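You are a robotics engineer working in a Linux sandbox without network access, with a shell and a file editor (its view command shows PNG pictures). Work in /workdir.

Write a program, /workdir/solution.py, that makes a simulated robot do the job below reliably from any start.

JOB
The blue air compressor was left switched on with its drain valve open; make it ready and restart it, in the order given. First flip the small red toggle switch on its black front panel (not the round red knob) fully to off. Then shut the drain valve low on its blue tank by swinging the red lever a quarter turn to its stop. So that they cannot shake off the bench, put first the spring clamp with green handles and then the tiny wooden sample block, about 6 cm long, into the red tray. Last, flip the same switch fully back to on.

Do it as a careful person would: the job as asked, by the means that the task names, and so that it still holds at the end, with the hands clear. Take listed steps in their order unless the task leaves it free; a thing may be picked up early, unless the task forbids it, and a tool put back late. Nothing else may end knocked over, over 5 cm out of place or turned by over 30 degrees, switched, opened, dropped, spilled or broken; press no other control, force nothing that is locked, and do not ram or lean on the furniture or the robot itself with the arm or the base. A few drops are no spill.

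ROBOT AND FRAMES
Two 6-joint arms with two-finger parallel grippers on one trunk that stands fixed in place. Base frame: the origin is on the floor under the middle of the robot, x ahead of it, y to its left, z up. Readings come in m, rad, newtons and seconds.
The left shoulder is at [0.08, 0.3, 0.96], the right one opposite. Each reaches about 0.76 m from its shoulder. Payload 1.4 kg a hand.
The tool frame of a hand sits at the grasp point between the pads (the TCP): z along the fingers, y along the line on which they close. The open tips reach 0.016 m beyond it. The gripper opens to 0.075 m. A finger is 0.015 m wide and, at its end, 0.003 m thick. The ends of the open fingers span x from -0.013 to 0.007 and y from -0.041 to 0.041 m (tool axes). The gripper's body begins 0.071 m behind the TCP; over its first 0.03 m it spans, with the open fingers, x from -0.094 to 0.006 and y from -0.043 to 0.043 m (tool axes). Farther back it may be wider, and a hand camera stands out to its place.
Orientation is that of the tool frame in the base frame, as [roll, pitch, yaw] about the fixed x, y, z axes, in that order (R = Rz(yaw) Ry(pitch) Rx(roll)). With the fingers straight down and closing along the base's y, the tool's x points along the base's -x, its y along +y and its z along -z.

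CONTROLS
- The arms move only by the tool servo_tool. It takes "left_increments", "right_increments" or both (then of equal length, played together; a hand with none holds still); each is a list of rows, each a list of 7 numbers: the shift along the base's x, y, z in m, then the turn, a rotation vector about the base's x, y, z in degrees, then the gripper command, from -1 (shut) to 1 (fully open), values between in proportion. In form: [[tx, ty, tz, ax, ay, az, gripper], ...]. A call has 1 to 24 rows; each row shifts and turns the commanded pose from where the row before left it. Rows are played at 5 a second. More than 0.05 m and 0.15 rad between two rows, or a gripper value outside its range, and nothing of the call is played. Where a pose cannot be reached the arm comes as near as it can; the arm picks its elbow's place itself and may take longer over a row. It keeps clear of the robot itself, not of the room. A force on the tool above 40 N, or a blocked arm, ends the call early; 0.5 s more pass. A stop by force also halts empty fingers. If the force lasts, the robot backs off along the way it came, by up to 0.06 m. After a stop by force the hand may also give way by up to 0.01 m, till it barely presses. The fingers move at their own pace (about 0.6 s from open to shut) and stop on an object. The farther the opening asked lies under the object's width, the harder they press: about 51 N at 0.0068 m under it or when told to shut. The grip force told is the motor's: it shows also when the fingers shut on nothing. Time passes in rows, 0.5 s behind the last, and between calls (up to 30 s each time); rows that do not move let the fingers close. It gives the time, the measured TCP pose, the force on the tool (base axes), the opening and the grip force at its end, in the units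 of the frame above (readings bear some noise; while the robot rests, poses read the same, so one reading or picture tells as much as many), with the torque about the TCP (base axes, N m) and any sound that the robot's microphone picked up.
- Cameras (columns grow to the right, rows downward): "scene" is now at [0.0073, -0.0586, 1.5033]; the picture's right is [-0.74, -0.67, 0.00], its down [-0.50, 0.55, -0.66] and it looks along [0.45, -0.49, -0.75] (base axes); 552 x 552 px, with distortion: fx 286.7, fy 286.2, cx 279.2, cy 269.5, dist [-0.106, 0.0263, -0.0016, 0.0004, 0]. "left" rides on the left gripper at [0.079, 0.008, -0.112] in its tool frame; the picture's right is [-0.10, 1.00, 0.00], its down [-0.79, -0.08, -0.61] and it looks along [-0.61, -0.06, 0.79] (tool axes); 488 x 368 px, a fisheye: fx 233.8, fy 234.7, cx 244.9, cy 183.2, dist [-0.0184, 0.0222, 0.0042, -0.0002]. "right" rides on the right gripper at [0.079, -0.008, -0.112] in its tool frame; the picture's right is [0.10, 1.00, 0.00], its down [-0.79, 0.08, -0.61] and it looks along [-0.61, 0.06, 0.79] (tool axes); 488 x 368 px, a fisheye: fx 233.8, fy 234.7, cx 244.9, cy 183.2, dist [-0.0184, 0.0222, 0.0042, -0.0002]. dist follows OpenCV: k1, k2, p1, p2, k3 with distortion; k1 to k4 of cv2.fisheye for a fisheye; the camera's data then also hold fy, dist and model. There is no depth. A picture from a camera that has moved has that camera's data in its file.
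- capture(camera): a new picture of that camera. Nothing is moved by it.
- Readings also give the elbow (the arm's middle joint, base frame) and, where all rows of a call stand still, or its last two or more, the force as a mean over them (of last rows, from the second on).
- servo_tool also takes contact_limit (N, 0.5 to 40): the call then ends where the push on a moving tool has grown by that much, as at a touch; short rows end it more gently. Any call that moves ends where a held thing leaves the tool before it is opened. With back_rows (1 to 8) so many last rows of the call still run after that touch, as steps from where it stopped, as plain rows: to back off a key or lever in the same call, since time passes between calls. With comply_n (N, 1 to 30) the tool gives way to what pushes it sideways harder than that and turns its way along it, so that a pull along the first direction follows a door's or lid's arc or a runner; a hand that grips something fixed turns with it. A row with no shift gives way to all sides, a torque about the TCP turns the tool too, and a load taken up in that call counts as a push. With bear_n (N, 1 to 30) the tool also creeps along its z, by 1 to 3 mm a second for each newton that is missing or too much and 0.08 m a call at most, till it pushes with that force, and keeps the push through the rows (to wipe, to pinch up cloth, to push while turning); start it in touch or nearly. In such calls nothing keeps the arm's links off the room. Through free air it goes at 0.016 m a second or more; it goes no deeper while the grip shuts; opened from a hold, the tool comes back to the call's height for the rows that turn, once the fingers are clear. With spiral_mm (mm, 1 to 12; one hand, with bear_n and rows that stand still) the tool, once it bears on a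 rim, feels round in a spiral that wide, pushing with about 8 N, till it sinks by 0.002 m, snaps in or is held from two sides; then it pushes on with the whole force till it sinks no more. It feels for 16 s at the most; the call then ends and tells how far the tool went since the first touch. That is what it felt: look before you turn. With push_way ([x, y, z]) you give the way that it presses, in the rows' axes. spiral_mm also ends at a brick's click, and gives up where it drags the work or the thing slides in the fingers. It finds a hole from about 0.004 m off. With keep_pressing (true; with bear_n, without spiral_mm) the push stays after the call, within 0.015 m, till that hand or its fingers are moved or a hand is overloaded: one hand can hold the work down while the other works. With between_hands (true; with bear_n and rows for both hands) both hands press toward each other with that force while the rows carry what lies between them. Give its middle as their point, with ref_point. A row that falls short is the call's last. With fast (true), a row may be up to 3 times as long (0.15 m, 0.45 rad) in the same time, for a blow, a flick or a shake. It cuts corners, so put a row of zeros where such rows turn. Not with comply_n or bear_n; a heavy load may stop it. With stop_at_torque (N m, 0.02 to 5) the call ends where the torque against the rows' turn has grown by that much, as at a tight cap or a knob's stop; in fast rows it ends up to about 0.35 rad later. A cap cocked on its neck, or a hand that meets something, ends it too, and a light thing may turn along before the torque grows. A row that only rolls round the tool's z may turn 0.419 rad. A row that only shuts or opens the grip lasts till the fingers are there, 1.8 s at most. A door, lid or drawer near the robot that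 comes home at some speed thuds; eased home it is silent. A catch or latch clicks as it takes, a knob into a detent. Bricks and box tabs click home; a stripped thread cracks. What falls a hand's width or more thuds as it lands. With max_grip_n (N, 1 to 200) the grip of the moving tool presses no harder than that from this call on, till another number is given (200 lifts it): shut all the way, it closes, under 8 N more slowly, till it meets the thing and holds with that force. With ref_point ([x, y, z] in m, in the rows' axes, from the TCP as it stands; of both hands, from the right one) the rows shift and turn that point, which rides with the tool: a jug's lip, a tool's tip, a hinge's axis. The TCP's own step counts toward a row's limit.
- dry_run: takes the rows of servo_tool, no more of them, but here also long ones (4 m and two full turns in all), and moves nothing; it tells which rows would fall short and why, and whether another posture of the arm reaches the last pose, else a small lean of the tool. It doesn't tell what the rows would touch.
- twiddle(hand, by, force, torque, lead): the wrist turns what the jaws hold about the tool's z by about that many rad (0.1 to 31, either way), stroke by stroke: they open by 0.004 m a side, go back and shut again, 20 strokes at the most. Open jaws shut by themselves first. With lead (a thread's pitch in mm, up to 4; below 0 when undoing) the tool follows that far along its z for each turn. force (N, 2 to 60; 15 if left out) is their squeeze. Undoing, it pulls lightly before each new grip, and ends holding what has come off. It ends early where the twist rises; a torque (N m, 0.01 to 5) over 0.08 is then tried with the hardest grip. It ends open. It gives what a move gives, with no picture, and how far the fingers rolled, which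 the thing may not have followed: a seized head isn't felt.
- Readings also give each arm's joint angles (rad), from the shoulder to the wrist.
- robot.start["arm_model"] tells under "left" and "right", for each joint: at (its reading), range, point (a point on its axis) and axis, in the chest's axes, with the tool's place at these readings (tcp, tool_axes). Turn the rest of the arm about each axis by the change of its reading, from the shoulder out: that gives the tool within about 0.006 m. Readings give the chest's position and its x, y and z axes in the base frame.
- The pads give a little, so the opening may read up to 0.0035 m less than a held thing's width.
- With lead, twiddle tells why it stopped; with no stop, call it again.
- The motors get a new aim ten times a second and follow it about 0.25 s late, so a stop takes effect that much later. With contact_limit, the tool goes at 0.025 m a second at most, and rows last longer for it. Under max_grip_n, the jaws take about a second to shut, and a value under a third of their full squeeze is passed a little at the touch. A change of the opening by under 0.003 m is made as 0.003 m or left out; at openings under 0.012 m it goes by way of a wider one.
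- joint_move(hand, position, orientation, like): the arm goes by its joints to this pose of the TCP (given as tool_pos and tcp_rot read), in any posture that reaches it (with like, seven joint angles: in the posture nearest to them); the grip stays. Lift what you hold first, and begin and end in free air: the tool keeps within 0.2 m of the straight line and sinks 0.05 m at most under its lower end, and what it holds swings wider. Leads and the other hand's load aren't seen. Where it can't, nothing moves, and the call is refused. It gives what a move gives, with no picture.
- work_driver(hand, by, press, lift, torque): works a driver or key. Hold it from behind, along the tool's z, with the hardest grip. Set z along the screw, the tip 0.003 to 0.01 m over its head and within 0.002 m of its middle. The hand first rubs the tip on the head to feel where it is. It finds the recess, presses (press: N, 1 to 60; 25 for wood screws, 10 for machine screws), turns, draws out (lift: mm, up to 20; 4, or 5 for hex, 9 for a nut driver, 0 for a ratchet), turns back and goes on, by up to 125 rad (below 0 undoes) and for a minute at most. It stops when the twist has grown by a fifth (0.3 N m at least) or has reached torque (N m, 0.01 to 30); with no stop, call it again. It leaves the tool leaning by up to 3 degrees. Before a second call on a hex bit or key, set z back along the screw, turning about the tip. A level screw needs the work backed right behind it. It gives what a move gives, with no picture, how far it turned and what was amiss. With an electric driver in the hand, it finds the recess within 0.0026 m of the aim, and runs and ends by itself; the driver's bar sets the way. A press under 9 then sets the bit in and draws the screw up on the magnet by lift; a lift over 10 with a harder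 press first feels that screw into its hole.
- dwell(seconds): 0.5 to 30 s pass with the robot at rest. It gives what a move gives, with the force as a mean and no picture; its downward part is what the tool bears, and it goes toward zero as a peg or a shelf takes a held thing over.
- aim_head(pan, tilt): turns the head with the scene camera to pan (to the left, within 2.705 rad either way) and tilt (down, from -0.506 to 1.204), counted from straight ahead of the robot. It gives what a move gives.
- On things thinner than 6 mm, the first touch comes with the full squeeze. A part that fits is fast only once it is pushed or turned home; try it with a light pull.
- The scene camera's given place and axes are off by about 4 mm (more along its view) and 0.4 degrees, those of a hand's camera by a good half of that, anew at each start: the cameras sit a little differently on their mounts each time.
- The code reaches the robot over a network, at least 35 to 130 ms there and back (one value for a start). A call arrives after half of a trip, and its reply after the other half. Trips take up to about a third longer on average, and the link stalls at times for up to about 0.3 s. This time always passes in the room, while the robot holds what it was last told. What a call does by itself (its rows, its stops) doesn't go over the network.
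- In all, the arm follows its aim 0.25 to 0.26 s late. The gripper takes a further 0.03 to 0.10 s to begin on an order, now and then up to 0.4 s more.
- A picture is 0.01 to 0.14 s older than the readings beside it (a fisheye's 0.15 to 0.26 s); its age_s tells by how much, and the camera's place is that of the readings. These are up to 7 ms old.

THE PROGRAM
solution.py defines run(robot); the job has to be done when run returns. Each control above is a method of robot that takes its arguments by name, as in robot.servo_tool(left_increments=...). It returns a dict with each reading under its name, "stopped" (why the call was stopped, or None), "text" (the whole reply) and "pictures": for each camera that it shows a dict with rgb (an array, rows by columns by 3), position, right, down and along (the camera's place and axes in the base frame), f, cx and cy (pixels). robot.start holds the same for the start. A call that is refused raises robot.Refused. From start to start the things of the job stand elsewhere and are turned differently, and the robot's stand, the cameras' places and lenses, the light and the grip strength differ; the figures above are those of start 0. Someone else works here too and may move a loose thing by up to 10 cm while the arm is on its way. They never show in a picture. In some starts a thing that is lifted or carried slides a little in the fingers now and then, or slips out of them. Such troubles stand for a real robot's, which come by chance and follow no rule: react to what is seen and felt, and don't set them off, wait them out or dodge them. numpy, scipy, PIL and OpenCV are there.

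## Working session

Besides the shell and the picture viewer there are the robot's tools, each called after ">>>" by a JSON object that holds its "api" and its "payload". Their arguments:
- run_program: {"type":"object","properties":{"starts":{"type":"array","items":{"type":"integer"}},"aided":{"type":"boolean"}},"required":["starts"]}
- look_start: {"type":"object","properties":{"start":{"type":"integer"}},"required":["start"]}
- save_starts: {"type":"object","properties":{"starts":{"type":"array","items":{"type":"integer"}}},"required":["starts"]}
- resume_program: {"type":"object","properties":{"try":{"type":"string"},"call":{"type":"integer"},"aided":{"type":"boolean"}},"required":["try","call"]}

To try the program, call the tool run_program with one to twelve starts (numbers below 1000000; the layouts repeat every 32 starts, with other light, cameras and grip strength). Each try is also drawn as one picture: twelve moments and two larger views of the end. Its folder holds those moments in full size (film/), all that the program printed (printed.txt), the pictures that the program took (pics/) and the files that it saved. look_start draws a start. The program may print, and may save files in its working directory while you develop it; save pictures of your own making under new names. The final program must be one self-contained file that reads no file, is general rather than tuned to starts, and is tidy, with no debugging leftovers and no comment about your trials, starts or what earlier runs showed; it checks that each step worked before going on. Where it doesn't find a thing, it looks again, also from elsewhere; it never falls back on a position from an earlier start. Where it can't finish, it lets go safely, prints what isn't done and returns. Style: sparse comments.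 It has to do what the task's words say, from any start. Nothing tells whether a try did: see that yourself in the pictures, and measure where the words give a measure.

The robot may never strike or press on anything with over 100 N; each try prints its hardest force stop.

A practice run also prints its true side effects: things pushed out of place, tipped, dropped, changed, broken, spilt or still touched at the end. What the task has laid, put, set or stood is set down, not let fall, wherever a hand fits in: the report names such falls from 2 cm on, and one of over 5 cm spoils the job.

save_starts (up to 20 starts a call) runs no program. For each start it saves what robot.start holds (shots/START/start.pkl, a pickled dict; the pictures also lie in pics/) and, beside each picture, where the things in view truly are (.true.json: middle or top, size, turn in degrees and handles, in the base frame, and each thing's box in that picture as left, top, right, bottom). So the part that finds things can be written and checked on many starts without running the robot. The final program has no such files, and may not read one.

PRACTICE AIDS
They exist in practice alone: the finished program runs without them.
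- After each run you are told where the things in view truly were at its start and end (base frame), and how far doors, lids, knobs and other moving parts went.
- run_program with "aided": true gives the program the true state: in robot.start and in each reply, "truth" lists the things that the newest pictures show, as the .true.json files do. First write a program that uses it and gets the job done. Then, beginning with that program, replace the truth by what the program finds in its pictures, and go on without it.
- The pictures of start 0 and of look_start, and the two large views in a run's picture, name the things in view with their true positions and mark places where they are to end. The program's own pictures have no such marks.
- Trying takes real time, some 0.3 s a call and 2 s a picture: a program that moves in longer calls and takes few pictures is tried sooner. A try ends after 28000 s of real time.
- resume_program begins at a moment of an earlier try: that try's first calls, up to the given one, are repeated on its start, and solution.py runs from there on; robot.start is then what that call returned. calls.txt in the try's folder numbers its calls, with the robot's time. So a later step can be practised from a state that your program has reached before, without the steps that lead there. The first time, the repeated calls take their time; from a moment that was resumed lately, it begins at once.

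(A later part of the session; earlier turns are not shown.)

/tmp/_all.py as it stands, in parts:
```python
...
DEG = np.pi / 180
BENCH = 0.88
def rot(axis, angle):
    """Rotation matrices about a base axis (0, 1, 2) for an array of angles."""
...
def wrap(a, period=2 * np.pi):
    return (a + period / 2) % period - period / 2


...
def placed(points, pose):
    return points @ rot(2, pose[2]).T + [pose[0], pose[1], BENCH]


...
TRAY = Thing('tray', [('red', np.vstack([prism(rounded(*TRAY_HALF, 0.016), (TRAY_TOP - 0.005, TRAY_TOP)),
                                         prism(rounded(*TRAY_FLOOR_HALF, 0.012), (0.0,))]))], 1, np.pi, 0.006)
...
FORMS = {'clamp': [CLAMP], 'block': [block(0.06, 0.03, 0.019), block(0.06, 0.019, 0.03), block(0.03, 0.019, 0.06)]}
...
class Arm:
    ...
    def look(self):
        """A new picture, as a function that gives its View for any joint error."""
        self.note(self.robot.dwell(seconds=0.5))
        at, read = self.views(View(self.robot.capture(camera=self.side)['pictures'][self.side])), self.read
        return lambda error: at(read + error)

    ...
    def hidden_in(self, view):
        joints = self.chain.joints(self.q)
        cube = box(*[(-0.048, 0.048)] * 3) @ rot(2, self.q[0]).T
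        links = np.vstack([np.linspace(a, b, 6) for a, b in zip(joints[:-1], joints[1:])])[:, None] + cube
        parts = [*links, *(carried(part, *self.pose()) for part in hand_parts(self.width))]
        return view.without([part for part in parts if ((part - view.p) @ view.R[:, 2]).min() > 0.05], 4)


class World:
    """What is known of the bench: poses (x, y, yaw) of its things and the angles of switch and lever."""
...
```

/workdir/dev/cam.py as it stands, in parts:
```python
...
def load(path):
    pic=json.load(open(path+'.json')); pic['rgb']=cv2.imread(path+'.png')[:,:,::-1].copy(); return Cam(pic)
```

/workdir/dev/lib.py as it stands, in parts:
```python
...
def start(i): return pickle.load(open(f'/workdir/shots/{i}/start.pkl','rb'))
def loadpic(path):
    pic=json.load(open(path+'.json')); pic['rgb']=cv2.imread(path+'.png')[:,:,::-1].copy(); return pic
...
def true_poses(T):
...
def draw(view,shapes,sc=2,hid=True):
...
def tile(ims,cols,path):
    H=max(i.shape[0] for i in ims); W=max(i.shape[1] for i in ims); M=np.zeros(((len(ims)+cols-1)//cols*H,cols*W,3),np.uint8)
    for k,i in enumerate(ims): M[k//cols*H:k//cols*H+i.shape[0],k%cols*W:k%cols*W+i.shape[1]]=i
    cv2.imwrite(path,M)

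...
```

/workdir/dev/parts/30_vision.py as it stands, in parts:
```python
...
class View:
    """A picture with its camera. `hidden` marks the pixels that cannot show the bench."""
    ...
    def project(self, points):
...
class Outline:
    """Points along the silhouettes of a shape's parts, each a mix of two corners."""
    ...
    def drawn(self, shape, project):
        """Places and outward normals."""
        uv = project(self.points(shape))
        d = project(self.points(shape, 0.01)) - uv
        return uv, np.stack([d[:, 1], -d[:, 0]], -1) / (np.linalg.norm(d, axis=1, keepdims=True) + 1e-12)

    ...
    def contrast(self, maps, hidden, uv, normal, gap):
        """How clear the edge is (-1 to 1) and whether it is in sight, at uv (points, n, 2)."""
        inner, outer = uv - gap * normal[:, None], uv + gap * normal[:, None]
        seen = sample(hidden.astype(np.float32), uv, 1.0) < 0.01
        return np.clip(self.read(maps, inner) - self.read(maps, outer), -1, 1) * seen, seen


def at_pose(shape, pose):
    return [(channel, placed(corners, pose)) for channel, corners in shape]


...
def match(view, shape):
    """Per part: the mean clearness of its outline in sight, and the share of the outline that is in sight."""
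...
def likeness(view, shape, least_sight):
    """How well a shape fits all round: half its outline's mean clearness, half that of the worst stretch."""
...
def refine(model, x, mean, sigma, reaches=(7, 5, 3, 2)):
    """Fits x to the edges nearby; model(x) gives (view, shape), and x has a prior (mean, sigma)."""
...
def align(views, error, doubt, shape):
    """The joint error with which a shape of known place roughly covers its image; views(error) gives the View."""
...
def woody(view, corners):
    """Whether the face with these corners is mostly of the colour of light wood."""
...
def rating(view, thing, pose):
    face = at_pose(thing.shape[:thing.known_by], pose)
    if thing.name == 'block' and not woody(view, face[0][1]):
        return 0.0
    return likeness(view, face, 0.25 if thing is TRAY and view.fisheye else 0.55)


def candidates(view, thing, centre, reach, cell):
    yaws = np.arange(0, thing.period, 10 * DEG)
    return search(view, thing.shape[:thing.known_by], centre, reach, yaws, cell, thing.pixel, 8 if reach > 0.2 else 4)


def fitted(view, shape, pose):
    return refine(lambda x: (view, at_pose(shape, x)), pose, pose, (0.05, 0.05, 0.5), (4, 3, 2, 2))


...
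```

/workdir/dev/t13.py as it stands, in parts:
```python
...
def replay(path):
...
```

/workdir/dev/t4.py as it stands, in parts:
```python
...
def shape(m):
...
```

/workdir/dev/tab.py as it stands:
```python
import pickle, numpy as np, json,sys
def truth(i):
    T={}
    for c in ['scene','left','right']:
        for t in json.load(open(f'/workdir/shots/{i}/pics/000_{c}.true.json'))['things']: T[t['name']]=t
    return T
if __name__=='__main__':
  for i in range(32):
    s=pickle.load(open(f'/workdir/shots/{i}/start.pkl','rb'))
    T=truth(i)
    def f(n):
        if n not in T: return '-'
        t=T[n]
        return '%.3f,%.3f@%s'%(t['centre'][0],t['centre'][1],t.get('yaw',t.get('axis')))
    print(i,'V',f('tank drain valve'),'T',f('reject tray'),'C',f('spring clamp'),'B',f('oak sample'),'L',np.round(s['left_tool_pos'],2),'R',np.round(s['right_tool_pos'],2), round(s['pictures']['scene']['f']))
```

View /tmp/m.png

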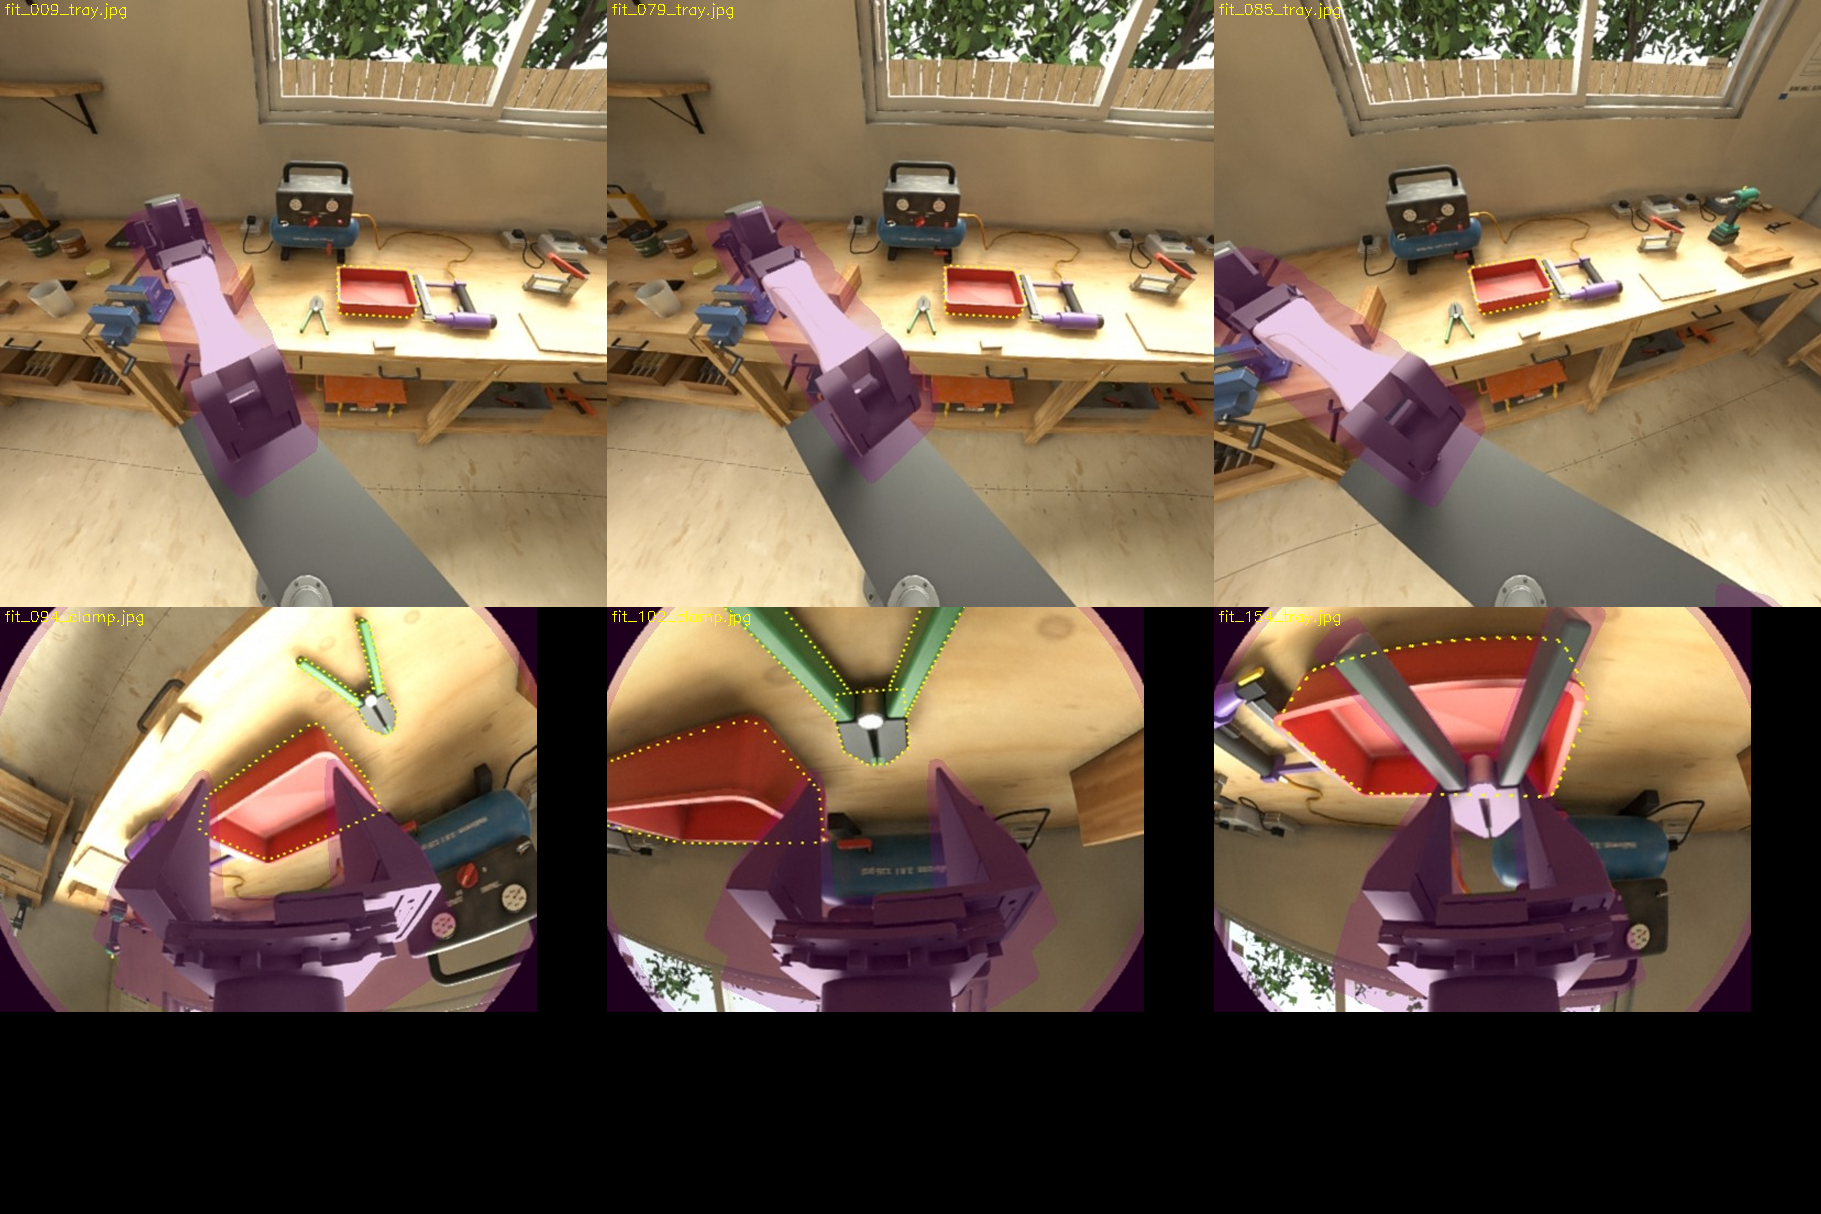

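```bash
cd /workdir/dev; cat > t18.py <<'E'
from lib import *
for R in sys.argv[1:]:
    R=glob.glob('/workdir/runs/'+R+'*')[0]; log=pickle.load(open(R+'/log.pkl','rb')); print(R); last=None
    for n,(name,kw,r) in enumerate(log):
        T={t['name']:t for t in r.get('truth') or []}
        if 'spring clamp handle' in T and 'left_width' in r:
            side=[s for s in ('left','right') if abs(r[s+'_width']-0.041)<0.003]
            h=T['spring clamp handle']
            if side and np.linalg.norm(np.array(h['pivot'])-r[side[0]+'_tool_pos'])<0.07:
                s=side[0]; Rm=Rotation.from_euler('xyz',r[s+'_tcp_rot']).as_matrix(); ax=np.array(h['axis'])
                print(n+1,name,'tcp z %.3f'%r[s+'_tool_pos'][2],'pivot in tool',np.round((np.array(h['pivot'])-r[s+'_tool_pos'])@Rm*1000),'tilt %.1f'%np.degrees(np.arccos(min(1,abs(ax[2])))),'axis in tool %.1f %.1f'%tuple(np.degrees(np.arctan2((ax@Rm)[:2],abs((ax@Rm)[2])))),'handle z',h['centre'][2],r[s+'_width'])
E
python t18.py 013_start16 013_start7 | head -75
```

```text
/workdir/runs/013_start16
115 servo_tool tcp z 0.909 pivot in tool [10.  2. 15.] tilt 0.0 axis in tool 15.0 0.1 handle z 0.892 0.0406
116 servo_tool tcp z 1.014 pivot in tool [ 9.  2. 14.] tilt 11.5 axis in tool 15.2 -0.4 handle z 0.996 0.0406
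117 servo_tool tcp z 1.004 pivot in tool [ 9.  1. 12.] tilt 16.3 axis in tool 14.9 0.2 handle z 0.987 0.0406
118 dwell tcp z 1.003 pivot in tool [ 9.  2. 12.] tilt 16.3 axis in tool 14.9 0.2 handle z 0.987 0.0406
120 servo_tool tcp z 0.980 pivot in tool [ 8. -1. 12.] tilt 11.5 axis in tool 14.8 -0.5 handle z 0.964 0.0406
121 servo_tool tcp z 0.971 pivot in tool [ 8.  1. 13.] tilt 11.5 axis in tool 14.7 -0.5 handle z 0.955 0.0406
122 servo_tool tcp z 0.984 pivot in tool [ 8.  2. 12.] tilt 14.1 axis in tool 14.5 0.0 handle z 0.967 0.0406
123 servo_tool tcp z 0.982 pivot in tool [ 8. -0. 13.] tilt 14.1 axis in tool 14.7 0.1 handle z 0.966 0.0406
124 servo_tool tcp z 0.971 pivot in tool [ 8.  0. 13.] tilt 11.5 axis in tool 14.6 -0.1 handle z 0.955 0.0406
125 servo_tool tcp z 0.924 pivot in tool [ 8.  0. 13.] tilt 0.0 axis in tool 14.5 -0.1 handle z 0.909 0.0406
126 servo_tool tcp z 0.921 pivot in tool [ 8. -1. 14.] tilt 0.0 axis in tool 14.5 0.0 handle z 0.905 0.0406
127 servo_tool tcp z 0.908 pivot in tool [ 8.  1. 12.] tilt 0.0 axis in tool 16.4 0.1 handle z 0.894 0.0406
128 servo_tool tcp z 0.908 pivot in tool [ 7.  1. 12.] tilt 0.0 axis in tool 16.3 -0.4 handle z 0.894 0.0406
129 servo_tool tcp z 0.909 pivot in tool [ 8.  1. 13.] tilt 0.0 axis in tool 16.7 -0.4 handle z 0.894 0.0406
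130 servo_tool tcp z 0.996 pivot in tool [ 8. -0. 12.] tilt 11.5 axis in tool 16.8 -0.1 handle z 0.98 0.0406
131 servo_tool tcp z 0.987 pivot in tool [10.  2. 13.] tilt 8.1 axis in tool 17.0 -0.7 handle z 0.969 0.0406
132 servo_tool tcp z 0.905 pivot in tool [10.  2. 13.] tilt 0.0 axis in tool 16.9 -0.5 handle z 0.89 0.0406
133 servo_tool tcp z 0.905 pivot in tool [ 9.  2. 13.] tilt 0.0 axis in tool 16.9 -0.5 handle z 0.89 0.0406
134 servo_tool tcp z 0.904 pivot in tool [ 9.  2. 13.] tilt 0.0 axis in tool 16.8 -0.5 handle z 0.89 0.0406
135 servo_tool tcp z 0.907 pivot in tool [ 9.  1. 15.] tilt 0.0 axis in tool 17.2 -0.4 handle z 0.89 0.0406
159 servo_tool tcp z 0.905 pivot in tool [10.  2. 14.] tilt 0.0 axis in tool 14.9 -11.0 handle z 0.89 0.0418
160 servo_tool tcp z 0.998 pivot in tool [10.  2. 13.] tilt 11.5 axis in tool 14.9 -10.8 handle z 0.982 0.0418
161 servo_tool tcp z 1.006 pivot in tool [ 8.  2. 10.] tilt 19.9 axis in tool 14.4 -10.8 handle z 0.994 0.0418
162 dwell tcp z 1.006 pivot in tool [ 8.  2. 10.] tilt 19.9 axis in tool 14.4 -10.8 handle z 0.993 0.0418
164 servo_tool tcp z 0.970 pivot in tool [ 8.  0. 11.] tilt 16.3 axis in tool 14.1 -11.5 handle z 0.959 0.042
165 servo_tool tcp z 0.971 pivot in tool [ 9. -1. 12.] tilt 16.3 axis in tool 14.1 -11.5 handle z 0.959 0.042
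166 servo_tool tcp z 0.975 pivot in tool [ 9. -1. 11.] tilt 16.3 axis in tool 14.5 -11.5 handle z 0.963 0.042
167 servo_tool tcp z 0.924 pivot in tool [ 9. -0. 12.] tilt 11.5 axis in tool 14.6 -11.2 handle z 0.912 0.042
168 servo_tool tcp z 0.922 pivot in tool [ 8.  0. 12.] tilt 11.5 axis in tool 15.5 -11.3 handle z 0.911 0.0418
169 servo_tool tcp z 0.919 pivot in tool [ 8.  0. 12.] tilt 8.1 axis in tool 17.1 -10.5 handle z 0.907 0.0418
170 servo_tool tcp z 0.911 pivot in tool [ 8.  0. 11.] tilt 8.1 axis in tool 19.3 -10.0 handle z 0.901 0.0418
171 servo_tool tcp z 0.910 pivot in tool [ 8.  0. 10.] tilt 8.1 axis in tool 18.9 -9.7 handle z 0.9 0.0418
172 servo_tool tcp z 0.911 pivot in tool [ 8. -0. 11.] tilt 8.1 axis in tool 19.2 -9.8 handle z 0.9 0.0418
173 servo_tool tcp z 0.991 pivot in tool [ 8. -1. 11.] tilt 14.1 axis in tool 19.1 -10.0 handle z 0.98 0.0418
174 servo_tool tcp z 0.984 pivot in tool [10. -0. 11.] tilt 8.1 axis in tool 19.5 -10.4 handle z 0.969 0.0418
175 servo_tool tcp z 0.905 pivot in tool [ 9.  1. 11.] tilt 0.0 axis in tool 19.5 -10.1 handle z 0.891 0.0418
176 servo_tool tcp z 0.904 pivot in tool [ 8.  0. 11.] tilt 0.0 axis in tool 18.3 -9.5 handle z 0.891 0.0418
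177 servo_tool tcp z 0.905 pivot in tool [ 9. -0. 12.] tilt 0.0 axis in tool 18.4 -9.6 handle z 0.891 0.0418
197 servo_tool tcp z 0.905 pivot in tool [ 6.  1. 13.] tilt 0.0 axis in tool 21.9 -0.7 handle z 0.89 0.042
198 servo_tool tcp z 0.999 pivot in tool [ 6.  1. 12.] tilt 11.5 axis in tool 21.9 -1.2 handle z 0.984 0.042
199 servo_tool tcp z 1.012 pivot in tool [4. 2. 9.] tilt 19.9 axis in tool 21.6 -1.1 handle z 1.001 0.042
200 dwell tcp z 1.012 pivot in tool [4. 2. 9.] tilt 19.9 axis in tool 21.6 -1.1 handle z 1.001 0.042
202 servo_tool tcp z 0.982 pivot in tool [ 5. -1. 10.] tilt 11.5 axis in tool 21.4 -0.8 handle z 0.97 0.042
203 servo_tool tcp z 0.990 pivot in tool [ 5. -1. 10.] tilt 14.1 axis in tool 21.6 -1.1 handle z 0.978 0.042
204 servo_tool tcp z 0.931 pivot in tool [ 4. -1. 11.] tilt 8.1 axis in tool 21.5 -1.2 handle z 0.92 0.042
205 servo_tool tcp z 0.931 pivot in tool [ 4. -0. 11.] tilt 0.0 axis in tool 21.7 -1.2 handle z 0.919 0.042
206 servo_tool tcp z 0.933 pivot in tool [ 5. -0. 11.] tilt 0.0 axis in tool 21.7 -1.1 handle z 0.921 0.042
207 servo_tool tcp z 0.908 pivot in tool [ 4.  1. 11.] tilt 0.0 axis in tool 22.1 -1.3 handle z 0.896 0.042
/workdir/runs/013_start7
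110 servo_tool tcp z 0.906 pivot in tool [14. -4. 10.] tilt 0.0 axis in tool 33.3 0.6 handle z 0.89 0.0408
150 servo_tool tcp z 0.906 pivot in tool [11. -2. 13.] tilt 0.0 axis in tool 24.5 -0.6 handle z 0.89 0.0408
151 servo_tool tcp z 1.004 pivot in tool [13. -1. 15.] tilt 11.5 axis in tool 24.4 -0.2 handle z 0.986 0.0408
152 servo_tool tcp z 1.008 pivot in tool [11.  1. 14.] tilt 11.5 axis in tool 24.0 0.2 handle z 0.991 0.0408
153 dwell tcp z 1.008 pivot in tool [11. -0. 14.] tilt 11.5 axis in tool 23.9 0.2 handle z 0.991 0.0408
155 servo_tool tcp z 0.995 pivot in tool [12. -0. 14.] tilt 8.1 axis in tool 24.3 -0.1 handle z 0.978 0.0408
156 servo_tool tcp z 0.962 pivot in tool [12. -0. 13.] tilt 8.1 axis in tool 23.1 0.0 handle z 0.945 0.0408
157 servo_tool tcp z 0.957 pivot in tool [11. -0. 13.] tilt 11.5 axis in tool 22.3 -0.2 handle z 0.941 0.0408
158 servo_tool tcp z 0.970 pivot in tool [23.  4. 20.] tilt 11.5 axis in tool 24.5 0.9 handle z 0.941 0.0408
159 servo_tool tcp z 0.941 pivot in tool [ 6. -2. 12.] tilt 23.1 axis in tool 9.8 -0.6 handle z 0.927 0.0408
160 servo_tool tcp z 0.946 pivot in tool [10. -0. 15.] tilt 21.6 axis in tool 10.7 -0.2 handle z 0.927 0.0408
161 servo_tool tcp z 1.002 pivot in tool [11. -1. 15.] tilt 23.1 axis in tool 10.3 -0.2 handle z 0.983 0.0405
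162 servo_tool tcp z 0.983 pivot in tool [11. -2. 14.] tilt 23.1 axis in tool 10.8 -0.8 handle z 0.965 0.0408
163 servo_tool tcp z 0.925 pivot in tool [10. -2. 13.] tilt 11.5 axis in tool 13.7 0.7 handle z 0.908 0.0408
164 servo_tool tcp z 0.916 pivot in tool [10. -2. 11.] tilt 8.1 axis in tool 18.8 1.1 handle z 0.901 0.0408
165 servo_tool tcp z 0.912 pivot in tool [10. -3. 11.] tilt 0.0 axis in tool 21.2 0.3 handle z 0.898 0.0408
166 servo_tool tcp z 0.914 pivot in tool [11. -2. 13.] tilt 0.0 axis in tool 22.1 0.5 handle z 0.897 0.0408
208 servo_tool tcp z 0.913 pivot in tool [17. -1. 17.] tilt 0.0 axis in tool 33.5 10.7 handle z 0.89 0.0408
209 servo_tool tcp z 1.014 pivot in tool [18. -0. 18.] tilt 11.5 axis in tool 33.7 11.1 handle z 0.99 0.0408
210 servo_tool tcp z 1.008 pivot in tool [16.  1. 17.] tilt 11.5 axis in tool 33.4 11.8 handle z 0.983 0.0408
211 dwell tcp z 1.007 pivot in tool [16.  1. 17.] tilt 11.5 axis in tool 33.2 11.7 handle z 0.982 0.0408
213 servo_tool tcp z 0.989 pivot in tool [16. -1. 17.] tilt 8.1 axis in tool 33.5 11.1 handle z 0.964 0.0408
214 servo_tool tcp z 0.992 pivot in tool [16.  1. 19.] tilt 8.1 axis in tool 33.3 11.5 handle z 0.965 0.0408
215 servo_tool tcp z 0.957 pivot in tool [14.  1. 20.] tilt 18.2 axis in tool 20.7 7.7 handle z 0.93 0.0408
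216 servo_tool tcp z 0.953 pivot in tool [14.  1. 20.] tilt 21.6 axis in tool 16.1 7.4 handle z 0.925 0.0405Exception ignored on flushing sys.stdout:
BrokenPipeError: [Errno 32] Broken pipe
```

```bash
cd /workdir/dev; cat > t19.py <<'E'
from lib import *
R=glob.glob('/workdir/runs/'+sys.argv[1]+'*')[0]; log=pickle.load(open(R+'/log.pkl','rb')); T={}
for n,(name,kw,r) in enumerate(log):
    T.update({t['name']:t for t in r.get('truth') or []})
    if n+1 in eval(sys.argv[2]):
        P=true_poses(T); tr=P['tray']; F=rot(2,tr[2]); h=T['spring clamp handle']
        loc=lambda p:np.round((np.array(p)-[*tr[:2],BENCH])@F*1000)
        print(n+1,'tray',tr,'pivot',loc(h['pivot']),'handle',loc(h['centre']),'yaw',round(wrap(P['clamp'][2]-tr[2])/DEG),'tcp',loc(r[sys.argv[3]+'_tool_pos']),r[sys.argv[3]+'_ft_force'])
E
python t19.py 013_start7 "(152,155,156,157,158,159,160,210,213,214,215,216,217,218,219,220)" left; ls ../runs/013_start7/film; grep -n 'berth\|down' ../runs/013_start*/trace.txt | cut -d/ -f3- | cut -c1-110 | head -40
```

```text
152 tray [0.603 0.398 2.356] pivot [ 62.  66. 110.] handle [ 44.  69. 111.] yaw -90 tcp [ 63.  65. 128.] [0.1, -0.3, -0.2]
155 tray [0.603 0.398 2.356] pivot [ 54. -25.  97.] handle [ 37. -21.  98.] yaw -89 tcp [ 56. -27. 115.] [2.3, 0.0, 1.6]
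156 tray [0.604 0.4   2.339] pivot [ 51. -27.  64.] handle [ 34. -25.  65.] yaw -88 tcp [ 53. -32.  82.] [-4.2, -1.2, 3.1]
157 tray [0.61  0.406 2.339] pivot [ 51. -32.  60.] handle [ 34. -30.  61.] yaw -87 tcp [ 52. -35.  77.] [-10.0, -2.8, 2.7]
158 tray [0.61  0.412 2.286] pivot [ 49. -26.  61.] handle [ 31. -24.  61.] yaw -84 tcp [ 47. -34.  90.] [-8.4, -1.9, -0.5]
159 tray [0.611 0.413 2.269] pivot [ 48. -26.  48.] handle [ 31. -25.  47.] yaw -83 tcp [ 51. -25.  61.] [-8.3, -2.8, 9.8]
160 tray [0.611 0.414 2.269] pivot [ 48. -25.  48.] handle [ 30. -23.  47.] yaw -83 tcp [ 49. -25.  66.] [-12.1, -2.8, -3.7]
210 tray [0.611 0.414 2.269] pivot [ 58.  65. 105.] handle [ 41.  67. 103.] yaw -86 tcp [ 60.  65. 128.] [-7.8, -0.8, -1.9]
213 tray [0.611 0.414 2.269] pivot [ 57. -23.  86.] handle [ 39. -21.  84.] yaw -87 tcp [ 59. -24. 109.] [-11.5, -3.5, -5.6]
214 tray [0.611 0.414 2.269] pivot [ 56. -25.  87.] handle [ 39. -22.  85.] yaw -86 tcp [ 57. -25. 112.] [1.8, 1.2, 1.5]
215 tray [0.617 0.42  2.234] pivot [ 54. -23.  52.] handle [ 36. -22.  50.] yaw -84 tcp [ 54. -22.  77.] [-10.7, -3.0, 0.4]
216 tray [0.617 0.42  2.234] pivot [ 54. -23.  48.] handle [ 36. -22.  45.] yaw -84 tcp [ 54. -22.  73.] [-4.2, -1.6, 6.8]
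217 tray [0.617 0.42  2.234] pivot [ 54. -23.  48.] handle [ 36. -22.  45.] yaw -84 tcp [ 54. -22.  72.] [4.4, 1.1, 10.8]
218 tray [0.618 0.42  2.234] pivot [ 55. -21.  47.] handle [ 37. -20.  45.] yaw -84 tcp [ 56. -21.  74.] [9.4, 2.8, 5.4]
219 tray [0.628 0.423 2.234] pivot [ 54. -22.  47.] handle [ 36. -21.  45.] yaw -84 tcp [ 55. -21.  70.] [-11.9, -2.7, 7.2]
220 tray [0.629 0.423 2.234] pivot [ 54. -22.  47.] handle [ 37. -20.  45.] yaw -84 tcp [ 57. -21.  74.] [-12.7, -3.1, -3.7]
00_0s.png
01_50s.png
02_101s.png
03_143s.png
04_214s.png
05_307s.png
06_418s.png
07_486s.png
08_549s.png
09_578s.png
10_647s.png
11_718s.png
013_start0/trace.txt:189:[177 224.0] berth [ 0.008 -0.008  3.142] 1.30
013_start0/trace.txt:194:[181 235.7] berth [ 0.024 -0.007  3.142] 2.00
013_start0/trace.txt:206:[191 249.8] down 0.0425 [ 2. -1.  2.] [-8.5  8.7 -4. ]
013_start0/trace.txt:237:[216 284.9] berth [-0.054  0.008  0.   ] 0.00
013_start0/trace.txt:242:[219 287.5] berth [-0.055  0.007  0.   ] 0.01
013_start0/trace.txt:247:[222 292.7] down 0.0595 [ 0. -0. -2.] [-2.9  3.9 -0.7]
013_start16/trace.txt:122:[116 169.5] berth [-0.    -0.011  2.88 ] 1.88
013_start16/trace.txt:127:[119 176.4] berth [-0.011  0.022  3.142] 2.11
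013_start16/trace.txt:139:[129 191.7] down 0.0406 [ 7. -1. 12.] [4.  0.8 2.5]
013_start16/trace.txt:176:[160 246.8] berth [0.    0.011 3.142] 2.06
013_start16/trace.txt:181:[163 253.5] berth [0.    0.011 3.403] 1.59
013_start16/trace.txt:192:[172 267.9] down 0.0418 [ 6.  3. 16.] [ 1.3 -0.5  1.3]
013_start16/trace.txt:224:[198 318.5] berth [-0.011  0.022  3.142] 1.59
013_start16/trace.txt:229:[201 325.2] berth [-0.011 -0.022  3.142] 1.77
013_start16/trace.txt:237:[207 336.7] down 0.042 [ 1. -1.  0.] [-6.8  0.3  0.7]
013_start16/trace.txt:266:[230 377.2] berth [0.012 0.044 3.142] 0.00
013_start16/trace.txt:271:[233 381.4] berth [0.001 0.044 3.142] 0.05
013_start16/trace.txt:277:[237 386.8] down 0.0592 [0. 0. 1.] [-4.  -2.4  2. ]
013_start4/trace.txt:94:[ 92 136.8] berth [-0.022  0.     3.142] 3.05
013_start4/trace.txt:99:[ 95 144.1] berth [-0.011  0.     3.142] 3.20
013_start4/trace.txt:108:[102 155.2] down 0.0408 [-0. -1. -0.] [6.7 1.4 0.7]
013_start7/trace.txt:168:[151 239.8] berth [-0.031  0.047  4.712] 4.38
013_start7/trace.txt:173:[154 245.6] berth [-0.031  0.047  4.712] 4.53
013_start7/trace.txt:181:[160 257.4] down 0.0408 [18. 11. 33.] [-12.1  -2.8  -3.7]
013_start7/trace.txt:241:[209 343.0] berth [-0.027  0.049  4.712] 4.22
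013_start7/trace.txt:246:[212 348.5] berth [-0.027  0.049  4.712] 4.18
013_start7/trace.txt:256:[220 361.7] down 0.0405 [18.  7. 40.] [-12.7  -3.1  -3.7]
013_start7/trace.txt:315:[268 444.6] berth [-0.025  0.05   4.712] 4.91
013_start7/trace.txt:320:[271 449.8] berth [-0.025  0.05   4.712] 4.88
013_start7/trace.txt:332:[281 464.8] down 0.0411 [5. 0. 9.] [11.3  3.1  3.4]
```

```bash
cd /workdir
ls runs/013_start7/pics | grep scene.png | head -4; cd dev; cat > t20.py <<'E'
from t13 import *
ims=[]
f=sorted(glob.glob('/workdir/runs/013_start7/pics/*scene.png'))[2][:-4]; v=View(loadpic(f)); T=true_poses(truth(7))
def crop(v,P,h,sc):
    c=v.project(P).astype(int); c=np.clip(c,h,np.array(v.rgb.shape[1::-1])-h); return cv2.resize(v.rgb[c[1]-h:c[1]+h,c[0]-h:c[0]+h,::-1],None,fx=sc,fy=sc,interpolation=cv2.INTER_CUBIC)
ims+=[crop(v,np.r_[T['clamp'][:2],.89],30,8),crop(v,np.r_[T['block'][:2],.89],30,8)]
for n in ('clamp','block'):
    th=FORMS[n][0]; p=fitted(v,th.shape,T[n]); print(n,p-T[n],rating(v,th,p),match(v,at_pose(th.shape,p)))
for R,k in (('013_start7','094'),('013_start7','088'),('013_start4','118'),('013_start4','115')):
    w,a,s=replay(f'/workdir/runs/{R}/look_{k}.pkl'); v=a.look()(a.error); ims.append(crop(v,np.r_[s['true']['block'][:2],.89],60,4))
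tile(ims,3,'/tmp/m.png')
E
python t20.py
```

```text
000_scene.png
008_scene.png
011_scene.png
094_scene.png
clamp [ 0.     0.    -0.003] 0.45541125272468824 (array([0.645, 0.462, 0.48 ]), array([1., 1., 1.]))
block [0.    0.002 0.071] 0.26261980334917706 (array([0.57 , 0.962]), array([1., 1.]))
```

View /tmp/m.png

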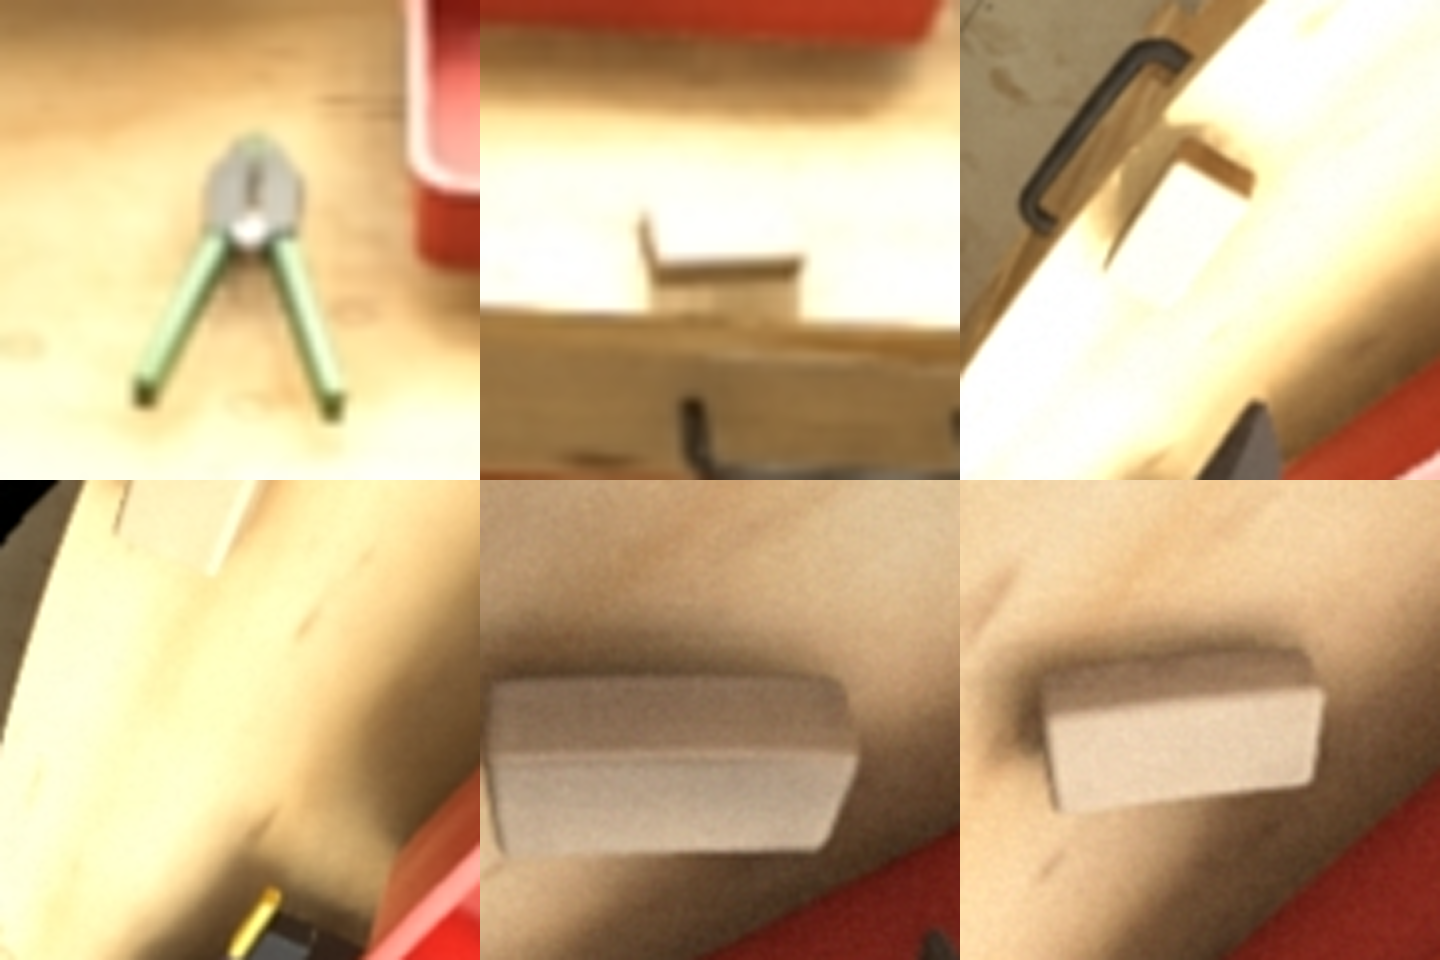

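```bash
cd /workdir/dev; cat > t21.py <<'E'
from lib import *
out=[]
for i in range(72):
    class R: start=start(i)
    T=true_poses(truth(i)); w=World(R); v=w.eye
    for a in w.arms: v=a.hidden_in(v)
    if 'compressor' not in T: continue
    P=placed(np.array([(x,y,0) for x in np.arange(-.42,-.2,.02) for y in np.arange(-.3,.2,.02)]),T['compressor']); uv=v.project(P).astype(int)
    ok=(uv>=0).all(1)&(uv<552).all(1); uv=uv[ok]; uv=uv[v.hidden[uv[:,1],uv[:,0]]==0]; px=v.rgb[uv[:,1],uv[:,0]]
    out.append((i,(px[:,2]>240).mean()*100,np.median(px[:,2]),v.rgb.mean()))
o=np.array(out); print(np.round(o[np.argsort(-o[:,1])][:12]).astype(int).tolist()); print(np.percentile(o[:,2],[0,10,50,90,100]),np.percentile(o[:,3],[0,10,50,90,100]))
T=true_poses(truth(7))
for f in sorted(glob.glob('/workdir/runs/013_start7/pics/*_scene.png'))[:7]+sorted(glob.glob('/workdir/runs/013_start7/pics/*_left.png'))[:22:2]:
    v=View(loadpic(f[:-4])); P=placed(np.array([(0.1,-.25,0),(-.1,0.1,0),(.03,-0.05,.12)]),T['compressor']); uv=np.clip(v.project(P).astype(int),0,367)
    print(os.path.basename(f),'mean %.0f'%v.rgb[v.hidden==0].mean(),v.rgb[uv[:,1],uv[:,0]].tolist())
for n in ('block','clamp','timber','tray'):
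    A=np.array([np.r_[(true_poses(truth(i))[n][:2]-true_poses(truth(i))['compressor'][:2])@rot(2,true_poses(truth(i))['compressor'][2])[:2,:2]] for i in range(32) if {n,'compressor'}<=set(true_poses(truth(i)))]); print(n,A.min(0),A.max(0))
E
python t21.py
```

```text
[[44, 43, 211, 160], [7, 20, 112, 129], [54, 14, 175, 134], [61, 10, 187, 145], [66, 9, 164, 159], [4, 6, 159, 131], [19, 4, 176, 148], [68, 2, 168, 143], [47, 2, 160, 139], [39, 2, 113, 131], [69, 2, 171, 124], [55, 1, 174, 134]]
[ 43.   113.   142.   170.25 211.  ] [ 97.553 109.705 124.888 141.512 159.892]
000_scene.png mean 129 [[196, 165, 116], [157, 155, 141], [41, 52, 57]]
008_scene.png mean 129 [[189, 157, 109], [154, 115, 65], [39, 50, 56]]
011_scene.png mean 127 [[187, 156, 108], [153, 113, 65], [41, 51, 55]]
094_scene.png mean 127 [[188, 156, 109], [153, 113, 64], [41, 50, 54]]
098_scene.png mean 126 [[117, 84, 46], [158, 119, 69], [51, 71, 78]]
102_scene.png mean 126 [[193, 162, 112], [149, 111, 62], [47, 60, 68]]
138_scene.png mean 127 [[187, 156, 108], [154, 114, 65], [40, 50, 54]]
000_left.png mean 140 [[255, 137, 126], [80, 70, 61], [255, 51, 34]]
019_left.png mean 88 [[129, 107, 75], [165, 134, 86], [34, 48, 56]]
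042_left.png mean 76 [[223, 189, 134], [64, 50, 33], [36, 55, 66]]
065_left.png mean 74 [[215, 182, 129], [34, 23, 14], [35, 54, 65]]
072_left.png mean 74 [[223, 188, 132], [120, 88, 50], [50, 34, 22]]
106_left.png mean 106 [[86, 57, 40], [218, 178, 119], [55, 62, 64]]
113_left.png mean 130 [[74, 49, 31], [254, 227, 158], [63, 56, 47]]
122_left.png mean 101 [[246, 177, 161], [156, 123, 76], [32, 47, 56]]
151_left.png mean 127 [[224, 177, 136], [229, 183, 119], [67, 62, 52]]
158_left.png mean 127 [[58, 51, 42], [178, 141, 87], [51, 62, 72]]
164_left.png mean 92 [[151, 27, 16], [128, 98, 58], [33, 44, 51]]
block [-0.394 -0.228] [-0.169 -0.001]
clamp [-0.403 -0.052] [-0.167  0.131]
timber [-0.215  0.23 ] [-0.214  0.23 ]
tray [-0.232 -0.242] [-0.187 -0.202]
```

```bash
cd /workdir/dev; cat > t22.py <<'E'
from t13 import *
lib.VERB=0
def feats(v,th,pose):
    sh=at_pose(th.shape,pose); out=[]
    for s in (sh[:1],[('pale',sh[1][1])]):
        o=Outline(v,s,1.5); uv,n=o.drawn(s,v.project); val,seen=(a[:,0] for a in o.contrast(v.maps,v.hidden,uv[:,None],n,2.0))
        if seen.mean()<.55: return None
        val=val[seen]; w=np.ones(len(val)//7+1); out+=[val.mean(),np.convolve(np.tile(val,2),w/len(w),'valid').min()]
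    return np.r_[out,match(v,sh)[0][1],woody(v,sh[0][1]),len(val)]
rows=[]
for f in sorted(glob.glob('/workdir/runs/01[2-9]*/look_*.pkl'))[int(sys.argv[1])::2]:
    w,a,s=replay(f)
    if s['load'] or 'block' not in s['true']: continue
    views=a.look(); err=a.error; tb=s['true']['block']; near=tb if np.hypot(*(tb-s['near'])[:2])<0.2 else s['near']
    for k,th in enumerate(FORMS['block']):
        model=lambda x:(views(x[:6]),at_pose(th.shape,x[6:]))
        for pose in [near,*candidates(views(err),th,near[:2],0.13,0.045)]:
            g=np.r_[err,pose]; x=refine(model,g,g,np.r_[a.DOUBT/2,.05,.05,.5],(10,7,5,3,2)); F=feats(views(x[:6]),th,x[6:])
            if F is None or not F[5]: continue
            d=np.hypot(*(x[6:8]-tb[:2])); true=d<0.025 and k==0 and abs(wrap(x[8]-tb[2],np.pi))<.15
            rows.append((f[14:],k,1 if true else 0.5 if d<0.05 else 0,F))
pickle.dump(rows,open('/tmp/rows%s.pkl'%sys.argv[1],'wb'))
E
python t22.py 0 & python t22.py 1; wait; python - <<'E'
import pickle,numpy as np
np.set_printoptions(precision=2,suppress=True)
rows=sum((pickle.load(open(f'/tmp/rows{k}.pkl','rb')) for k in (0,1)),[])
best={}
for f,k,t,F in rows:
    if t==1 and (f not in best or F[0]>best[f][0]): best[f]=F
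for f in sorted(best): print('T',f,best[f])
for t0 in (0.5,0):
  for f,k,t,F in sorted([r for r in rows if r[2]==t0],key=lambda r:-r[3][0])[:10]: print(t,f,k,F)
E
```

```text
T 012_start9/look_135.pkl [  0.75   0.03   0.04  -0.81   0.84   1.   111.  ]
T 012_start9/look_142.pkl [  0.93   0.71   0.39  -0.88   0.58   1.   120.  ]
T 012_start9/look_145.pkl [  0.93   0.74   0.53  -0.76   0.25   1.   120.  ]
T 013_start0/look_196.pkl [  0.85   0.1    0.3   -0.61   0.5    1.   120.  ]
T 013_start0/look_203.pkl [  1.     1.     0.46  -0.59   0.49   1.   120.  ]
T 013_start0/look_207.pkl [  0.91   0.45   0.41  -0.5    0.48   1.   120.  ]
T 013_start0/look_227.pkl [  0.9    0.46   0.11  -1.     0.94   1.   120.  ]
T 013_start16/look_222.pkl [  0.96   0.83   0.56  -0.48   0.52   1.   120.  ]
T 013_start16/look_225.pkl [  1.     0.99   0.73  -0.03   0.1    1.   119.  ]
T 013_start16/look_242.pkl [  1.     1.     0.22  -1.     0.95   1.   120.  ]
T 013_start4/look_107.pkl [  0.38  -0.89  -0.03  -0.83   0.34   1.   120.  ]
T 013_start4/look_115.pkl [  0.97   0.83   0.41  -0.62   0.64   1.   120.  ]
T 013_start4/look_118.pkl [  0.99   0.93   0.49  -0.49   0.33   1.   120.  ]
T 013_start7/look_094.pkl [ 0.78 -0.    0.13 -1.    0.37  1.   85.  ]
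T 013_start7/look_131.pkl [ 0.64 -0.08 -0.04 -1.    0.65  1.   84.  ]
T 013_start7/look_187.pkl [ 0.61 -0.01 -0.05 -1.    0.56  1.   83.  ]
T 013_start7/look_247.pkl [ 0.63 -0.1  -0.02 -1.    0.58  1.   83.  ]
T 013_start7/look_305.pkl [ 0.64 -0.14 -0.   -1.    0.59  1.   82.  ]
T 013_start7/look_314.pkl [  0.84   0.24   0.34  -1.     0.87   1.   109.  ]
T 013_start7/look_351.pkl [ 0.67 -0.03 -0.02 -1.    0.63  1.   81.  ]
T 013_start7/look_360.pkl [  0.83   0.1    0.37  -1.     0.9    1.   108.  ]
T 013_start7/look_397.pkl [ 0.66 -0.15  0.02 -1.    0.52  1.   83.  ]
T 013_start7/look_406.pkl [  0.85   0.19   0.36  -1.     0.8    1.   109.  ]
0.5 013_start16/look_225.pkl 2 [  0.84   0.02   0.26  -0.6    0.09   1.   120.  ]
0.5 013_start16/look_225.pkl 2 [  0.84  -0.02   0.33  -0.09   0.01   1.   120.  ]
0.5 013_start16/look_222.pkl 2 [  0.84  -0.02   0.33  -0.15  -0.01   1.   120.  ]
0.5 013_start16/look_222.pkl 2 [  0.84   0.01   0.25  -0.58   0.1    1.   120.  ]
0.5 013_start0/look_207.pkl 2 [  0.83  -0.03   0.2   -0.5    0.17   1.   120.  ]
0.5 013_start0/look_196.pkl 2 [ 0.68 -0.02  0.11 -0.25 -0.02  1.   87.  ]
0.5 013_start16/look_242.pkl 1 [  0.67   0.13   0.21  -1.     0.68   1.   120.  ]
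0.5 013_start16/look_242.pkl 1 [  0.66   0.13   0.21  -1.     0.68   1.   120.  ]
0.5 013_start16/look_242.pkl 1 [  0.66   0.13   0.21  -1.     0.68   1.   120.  ]
0.5 013_start0/look_196.pkl 2 [  0.66   0.02   0.23  -0.39  -0.09   1.   114.  ]
0 013_start7/look_345.pkl 1 [ 0.87  0.51  0.31 -0.98  0.53  1.   83.  ]
0 013_start4/look_146.pkl 1 [  0.86   0.2    0.21  -0.98   0.24   1.   111.  ]
0 013_start7/look_391.pkl 1 [ 0.85  0.49  0.29 -0.98  0.53  1.   82.  ]
0 012_start9/look_108.pkl 2 [ 0.85  0.06  0.33 -0.2   0.07  1.   77.  ]
0 013_start7/look_299.pkl 2 [ 0.83  0.37 -0.03 -0.96  0.18  1.   79.  ]
0 013_start7/look_320.pkl 1 [ 0.83  0.47  0.04 -1.    0.49  1.   71.  ]
0 013_start7/look_299.pkl 1 [ 0.81  0.28  0.27 -0.98  0.58  1.   82.  ]
0 013_start7/look_137.pkl 0 [ 0.81  0.17  0.56 -0.66  0.    1.   81.  ]
0 013_start7/look_326.pkl 1 [ 0.81  0.41  0.53 -0.53 -0.25  1.   81.  ]
0 013_start7/look_412.pkl 2 [ 0.77  0.39  0.11 -1.   -0.01  1.   84.  ]
```

```bash
cd /workdir/dev; cat > t23.py <<'E'
from t13 import *
w,a,s=replay('/workdir/runs/013_start4/look_118.pkl'); views=a.look(); th=FORMS['block'][0]; near=s['near']; error=a.error
tray=at_pose(TRAY.shape,w.poses['tray']); ims=[draw(views(error),[tray,at_pose(th.shape,near)],1.5)]
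trial=align(views,error,a.DOUBT,tray); trial=refine(lambda x:(views(x),tray),trial,error,a.DOUBT,(10,6,4,3)); print(error*1000,trial*1000,match(views(trial),tray))
ims.append(draw(views(trial),[tray,at_pose(th.shape,near)],1.5))
model=lambda x:(views(x[:6]),at_pose(th.shape,x[6:]))
for pose in [near,*candidates(views(trial),th,near[:2],.13,.045)]:
    g=np.r_[trial,pose]; x=refine(model,g,g,np.r_[a.DOUBT/2,.05,.05,.5],(10,7,5,3,2)); v,sh=model(x); print(pose,x,rating(v,th,x[6:]),woody(v,sh[0][1]),likeness(v,sh[:1],.55))
    if len(ims)<4: ims.append(draw(v,[tray,sh],1.5))
tile(ims,2,'/tmp/m.png')
E
python t23.py
```

```text
[ 19.029 -19.385   1.095  30.333  22.97   -8.723] [ 23.744 -14.83   13.22   19.754  30.707   9.831] (array([0.88]), array([0.85]))
[ 0.396 -0.046  0.651] [ 0.024 -0.012  0.017  0.017  0.019  0.011  0.393 -0.039  0.65 ] 0.23193924956851536 True 0.23193924956851536
[ 0.399 -0.04   0.698] [ 0.024 -0.012  0.016  0.017  0.019  0.011  0.393 -0.039  0.649] 0.2258905073006948 True 0.2258905073006948
[ 0.393 -0.067  1.92 ] [ 0.024 -0.015  0.013  0.019  0.031  0.01   0.396 -0.062  2.211] 0.31220917666659637 True 0.31220917666659637
[0.387 0.025 2.443] [ 0.024 -0.015  0.013  0.02   0.031  0.01   0.388  0.024  2.475] 0.13504774206214482 True 0.13504774206214482
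[ 0.42  -0.043  2.443] [ 0.024 -0.015  0.013  0.021  0.03   0.009  0.418 -0.045  2.206] 0.11004159731023452 True 0.11004159731023452
```

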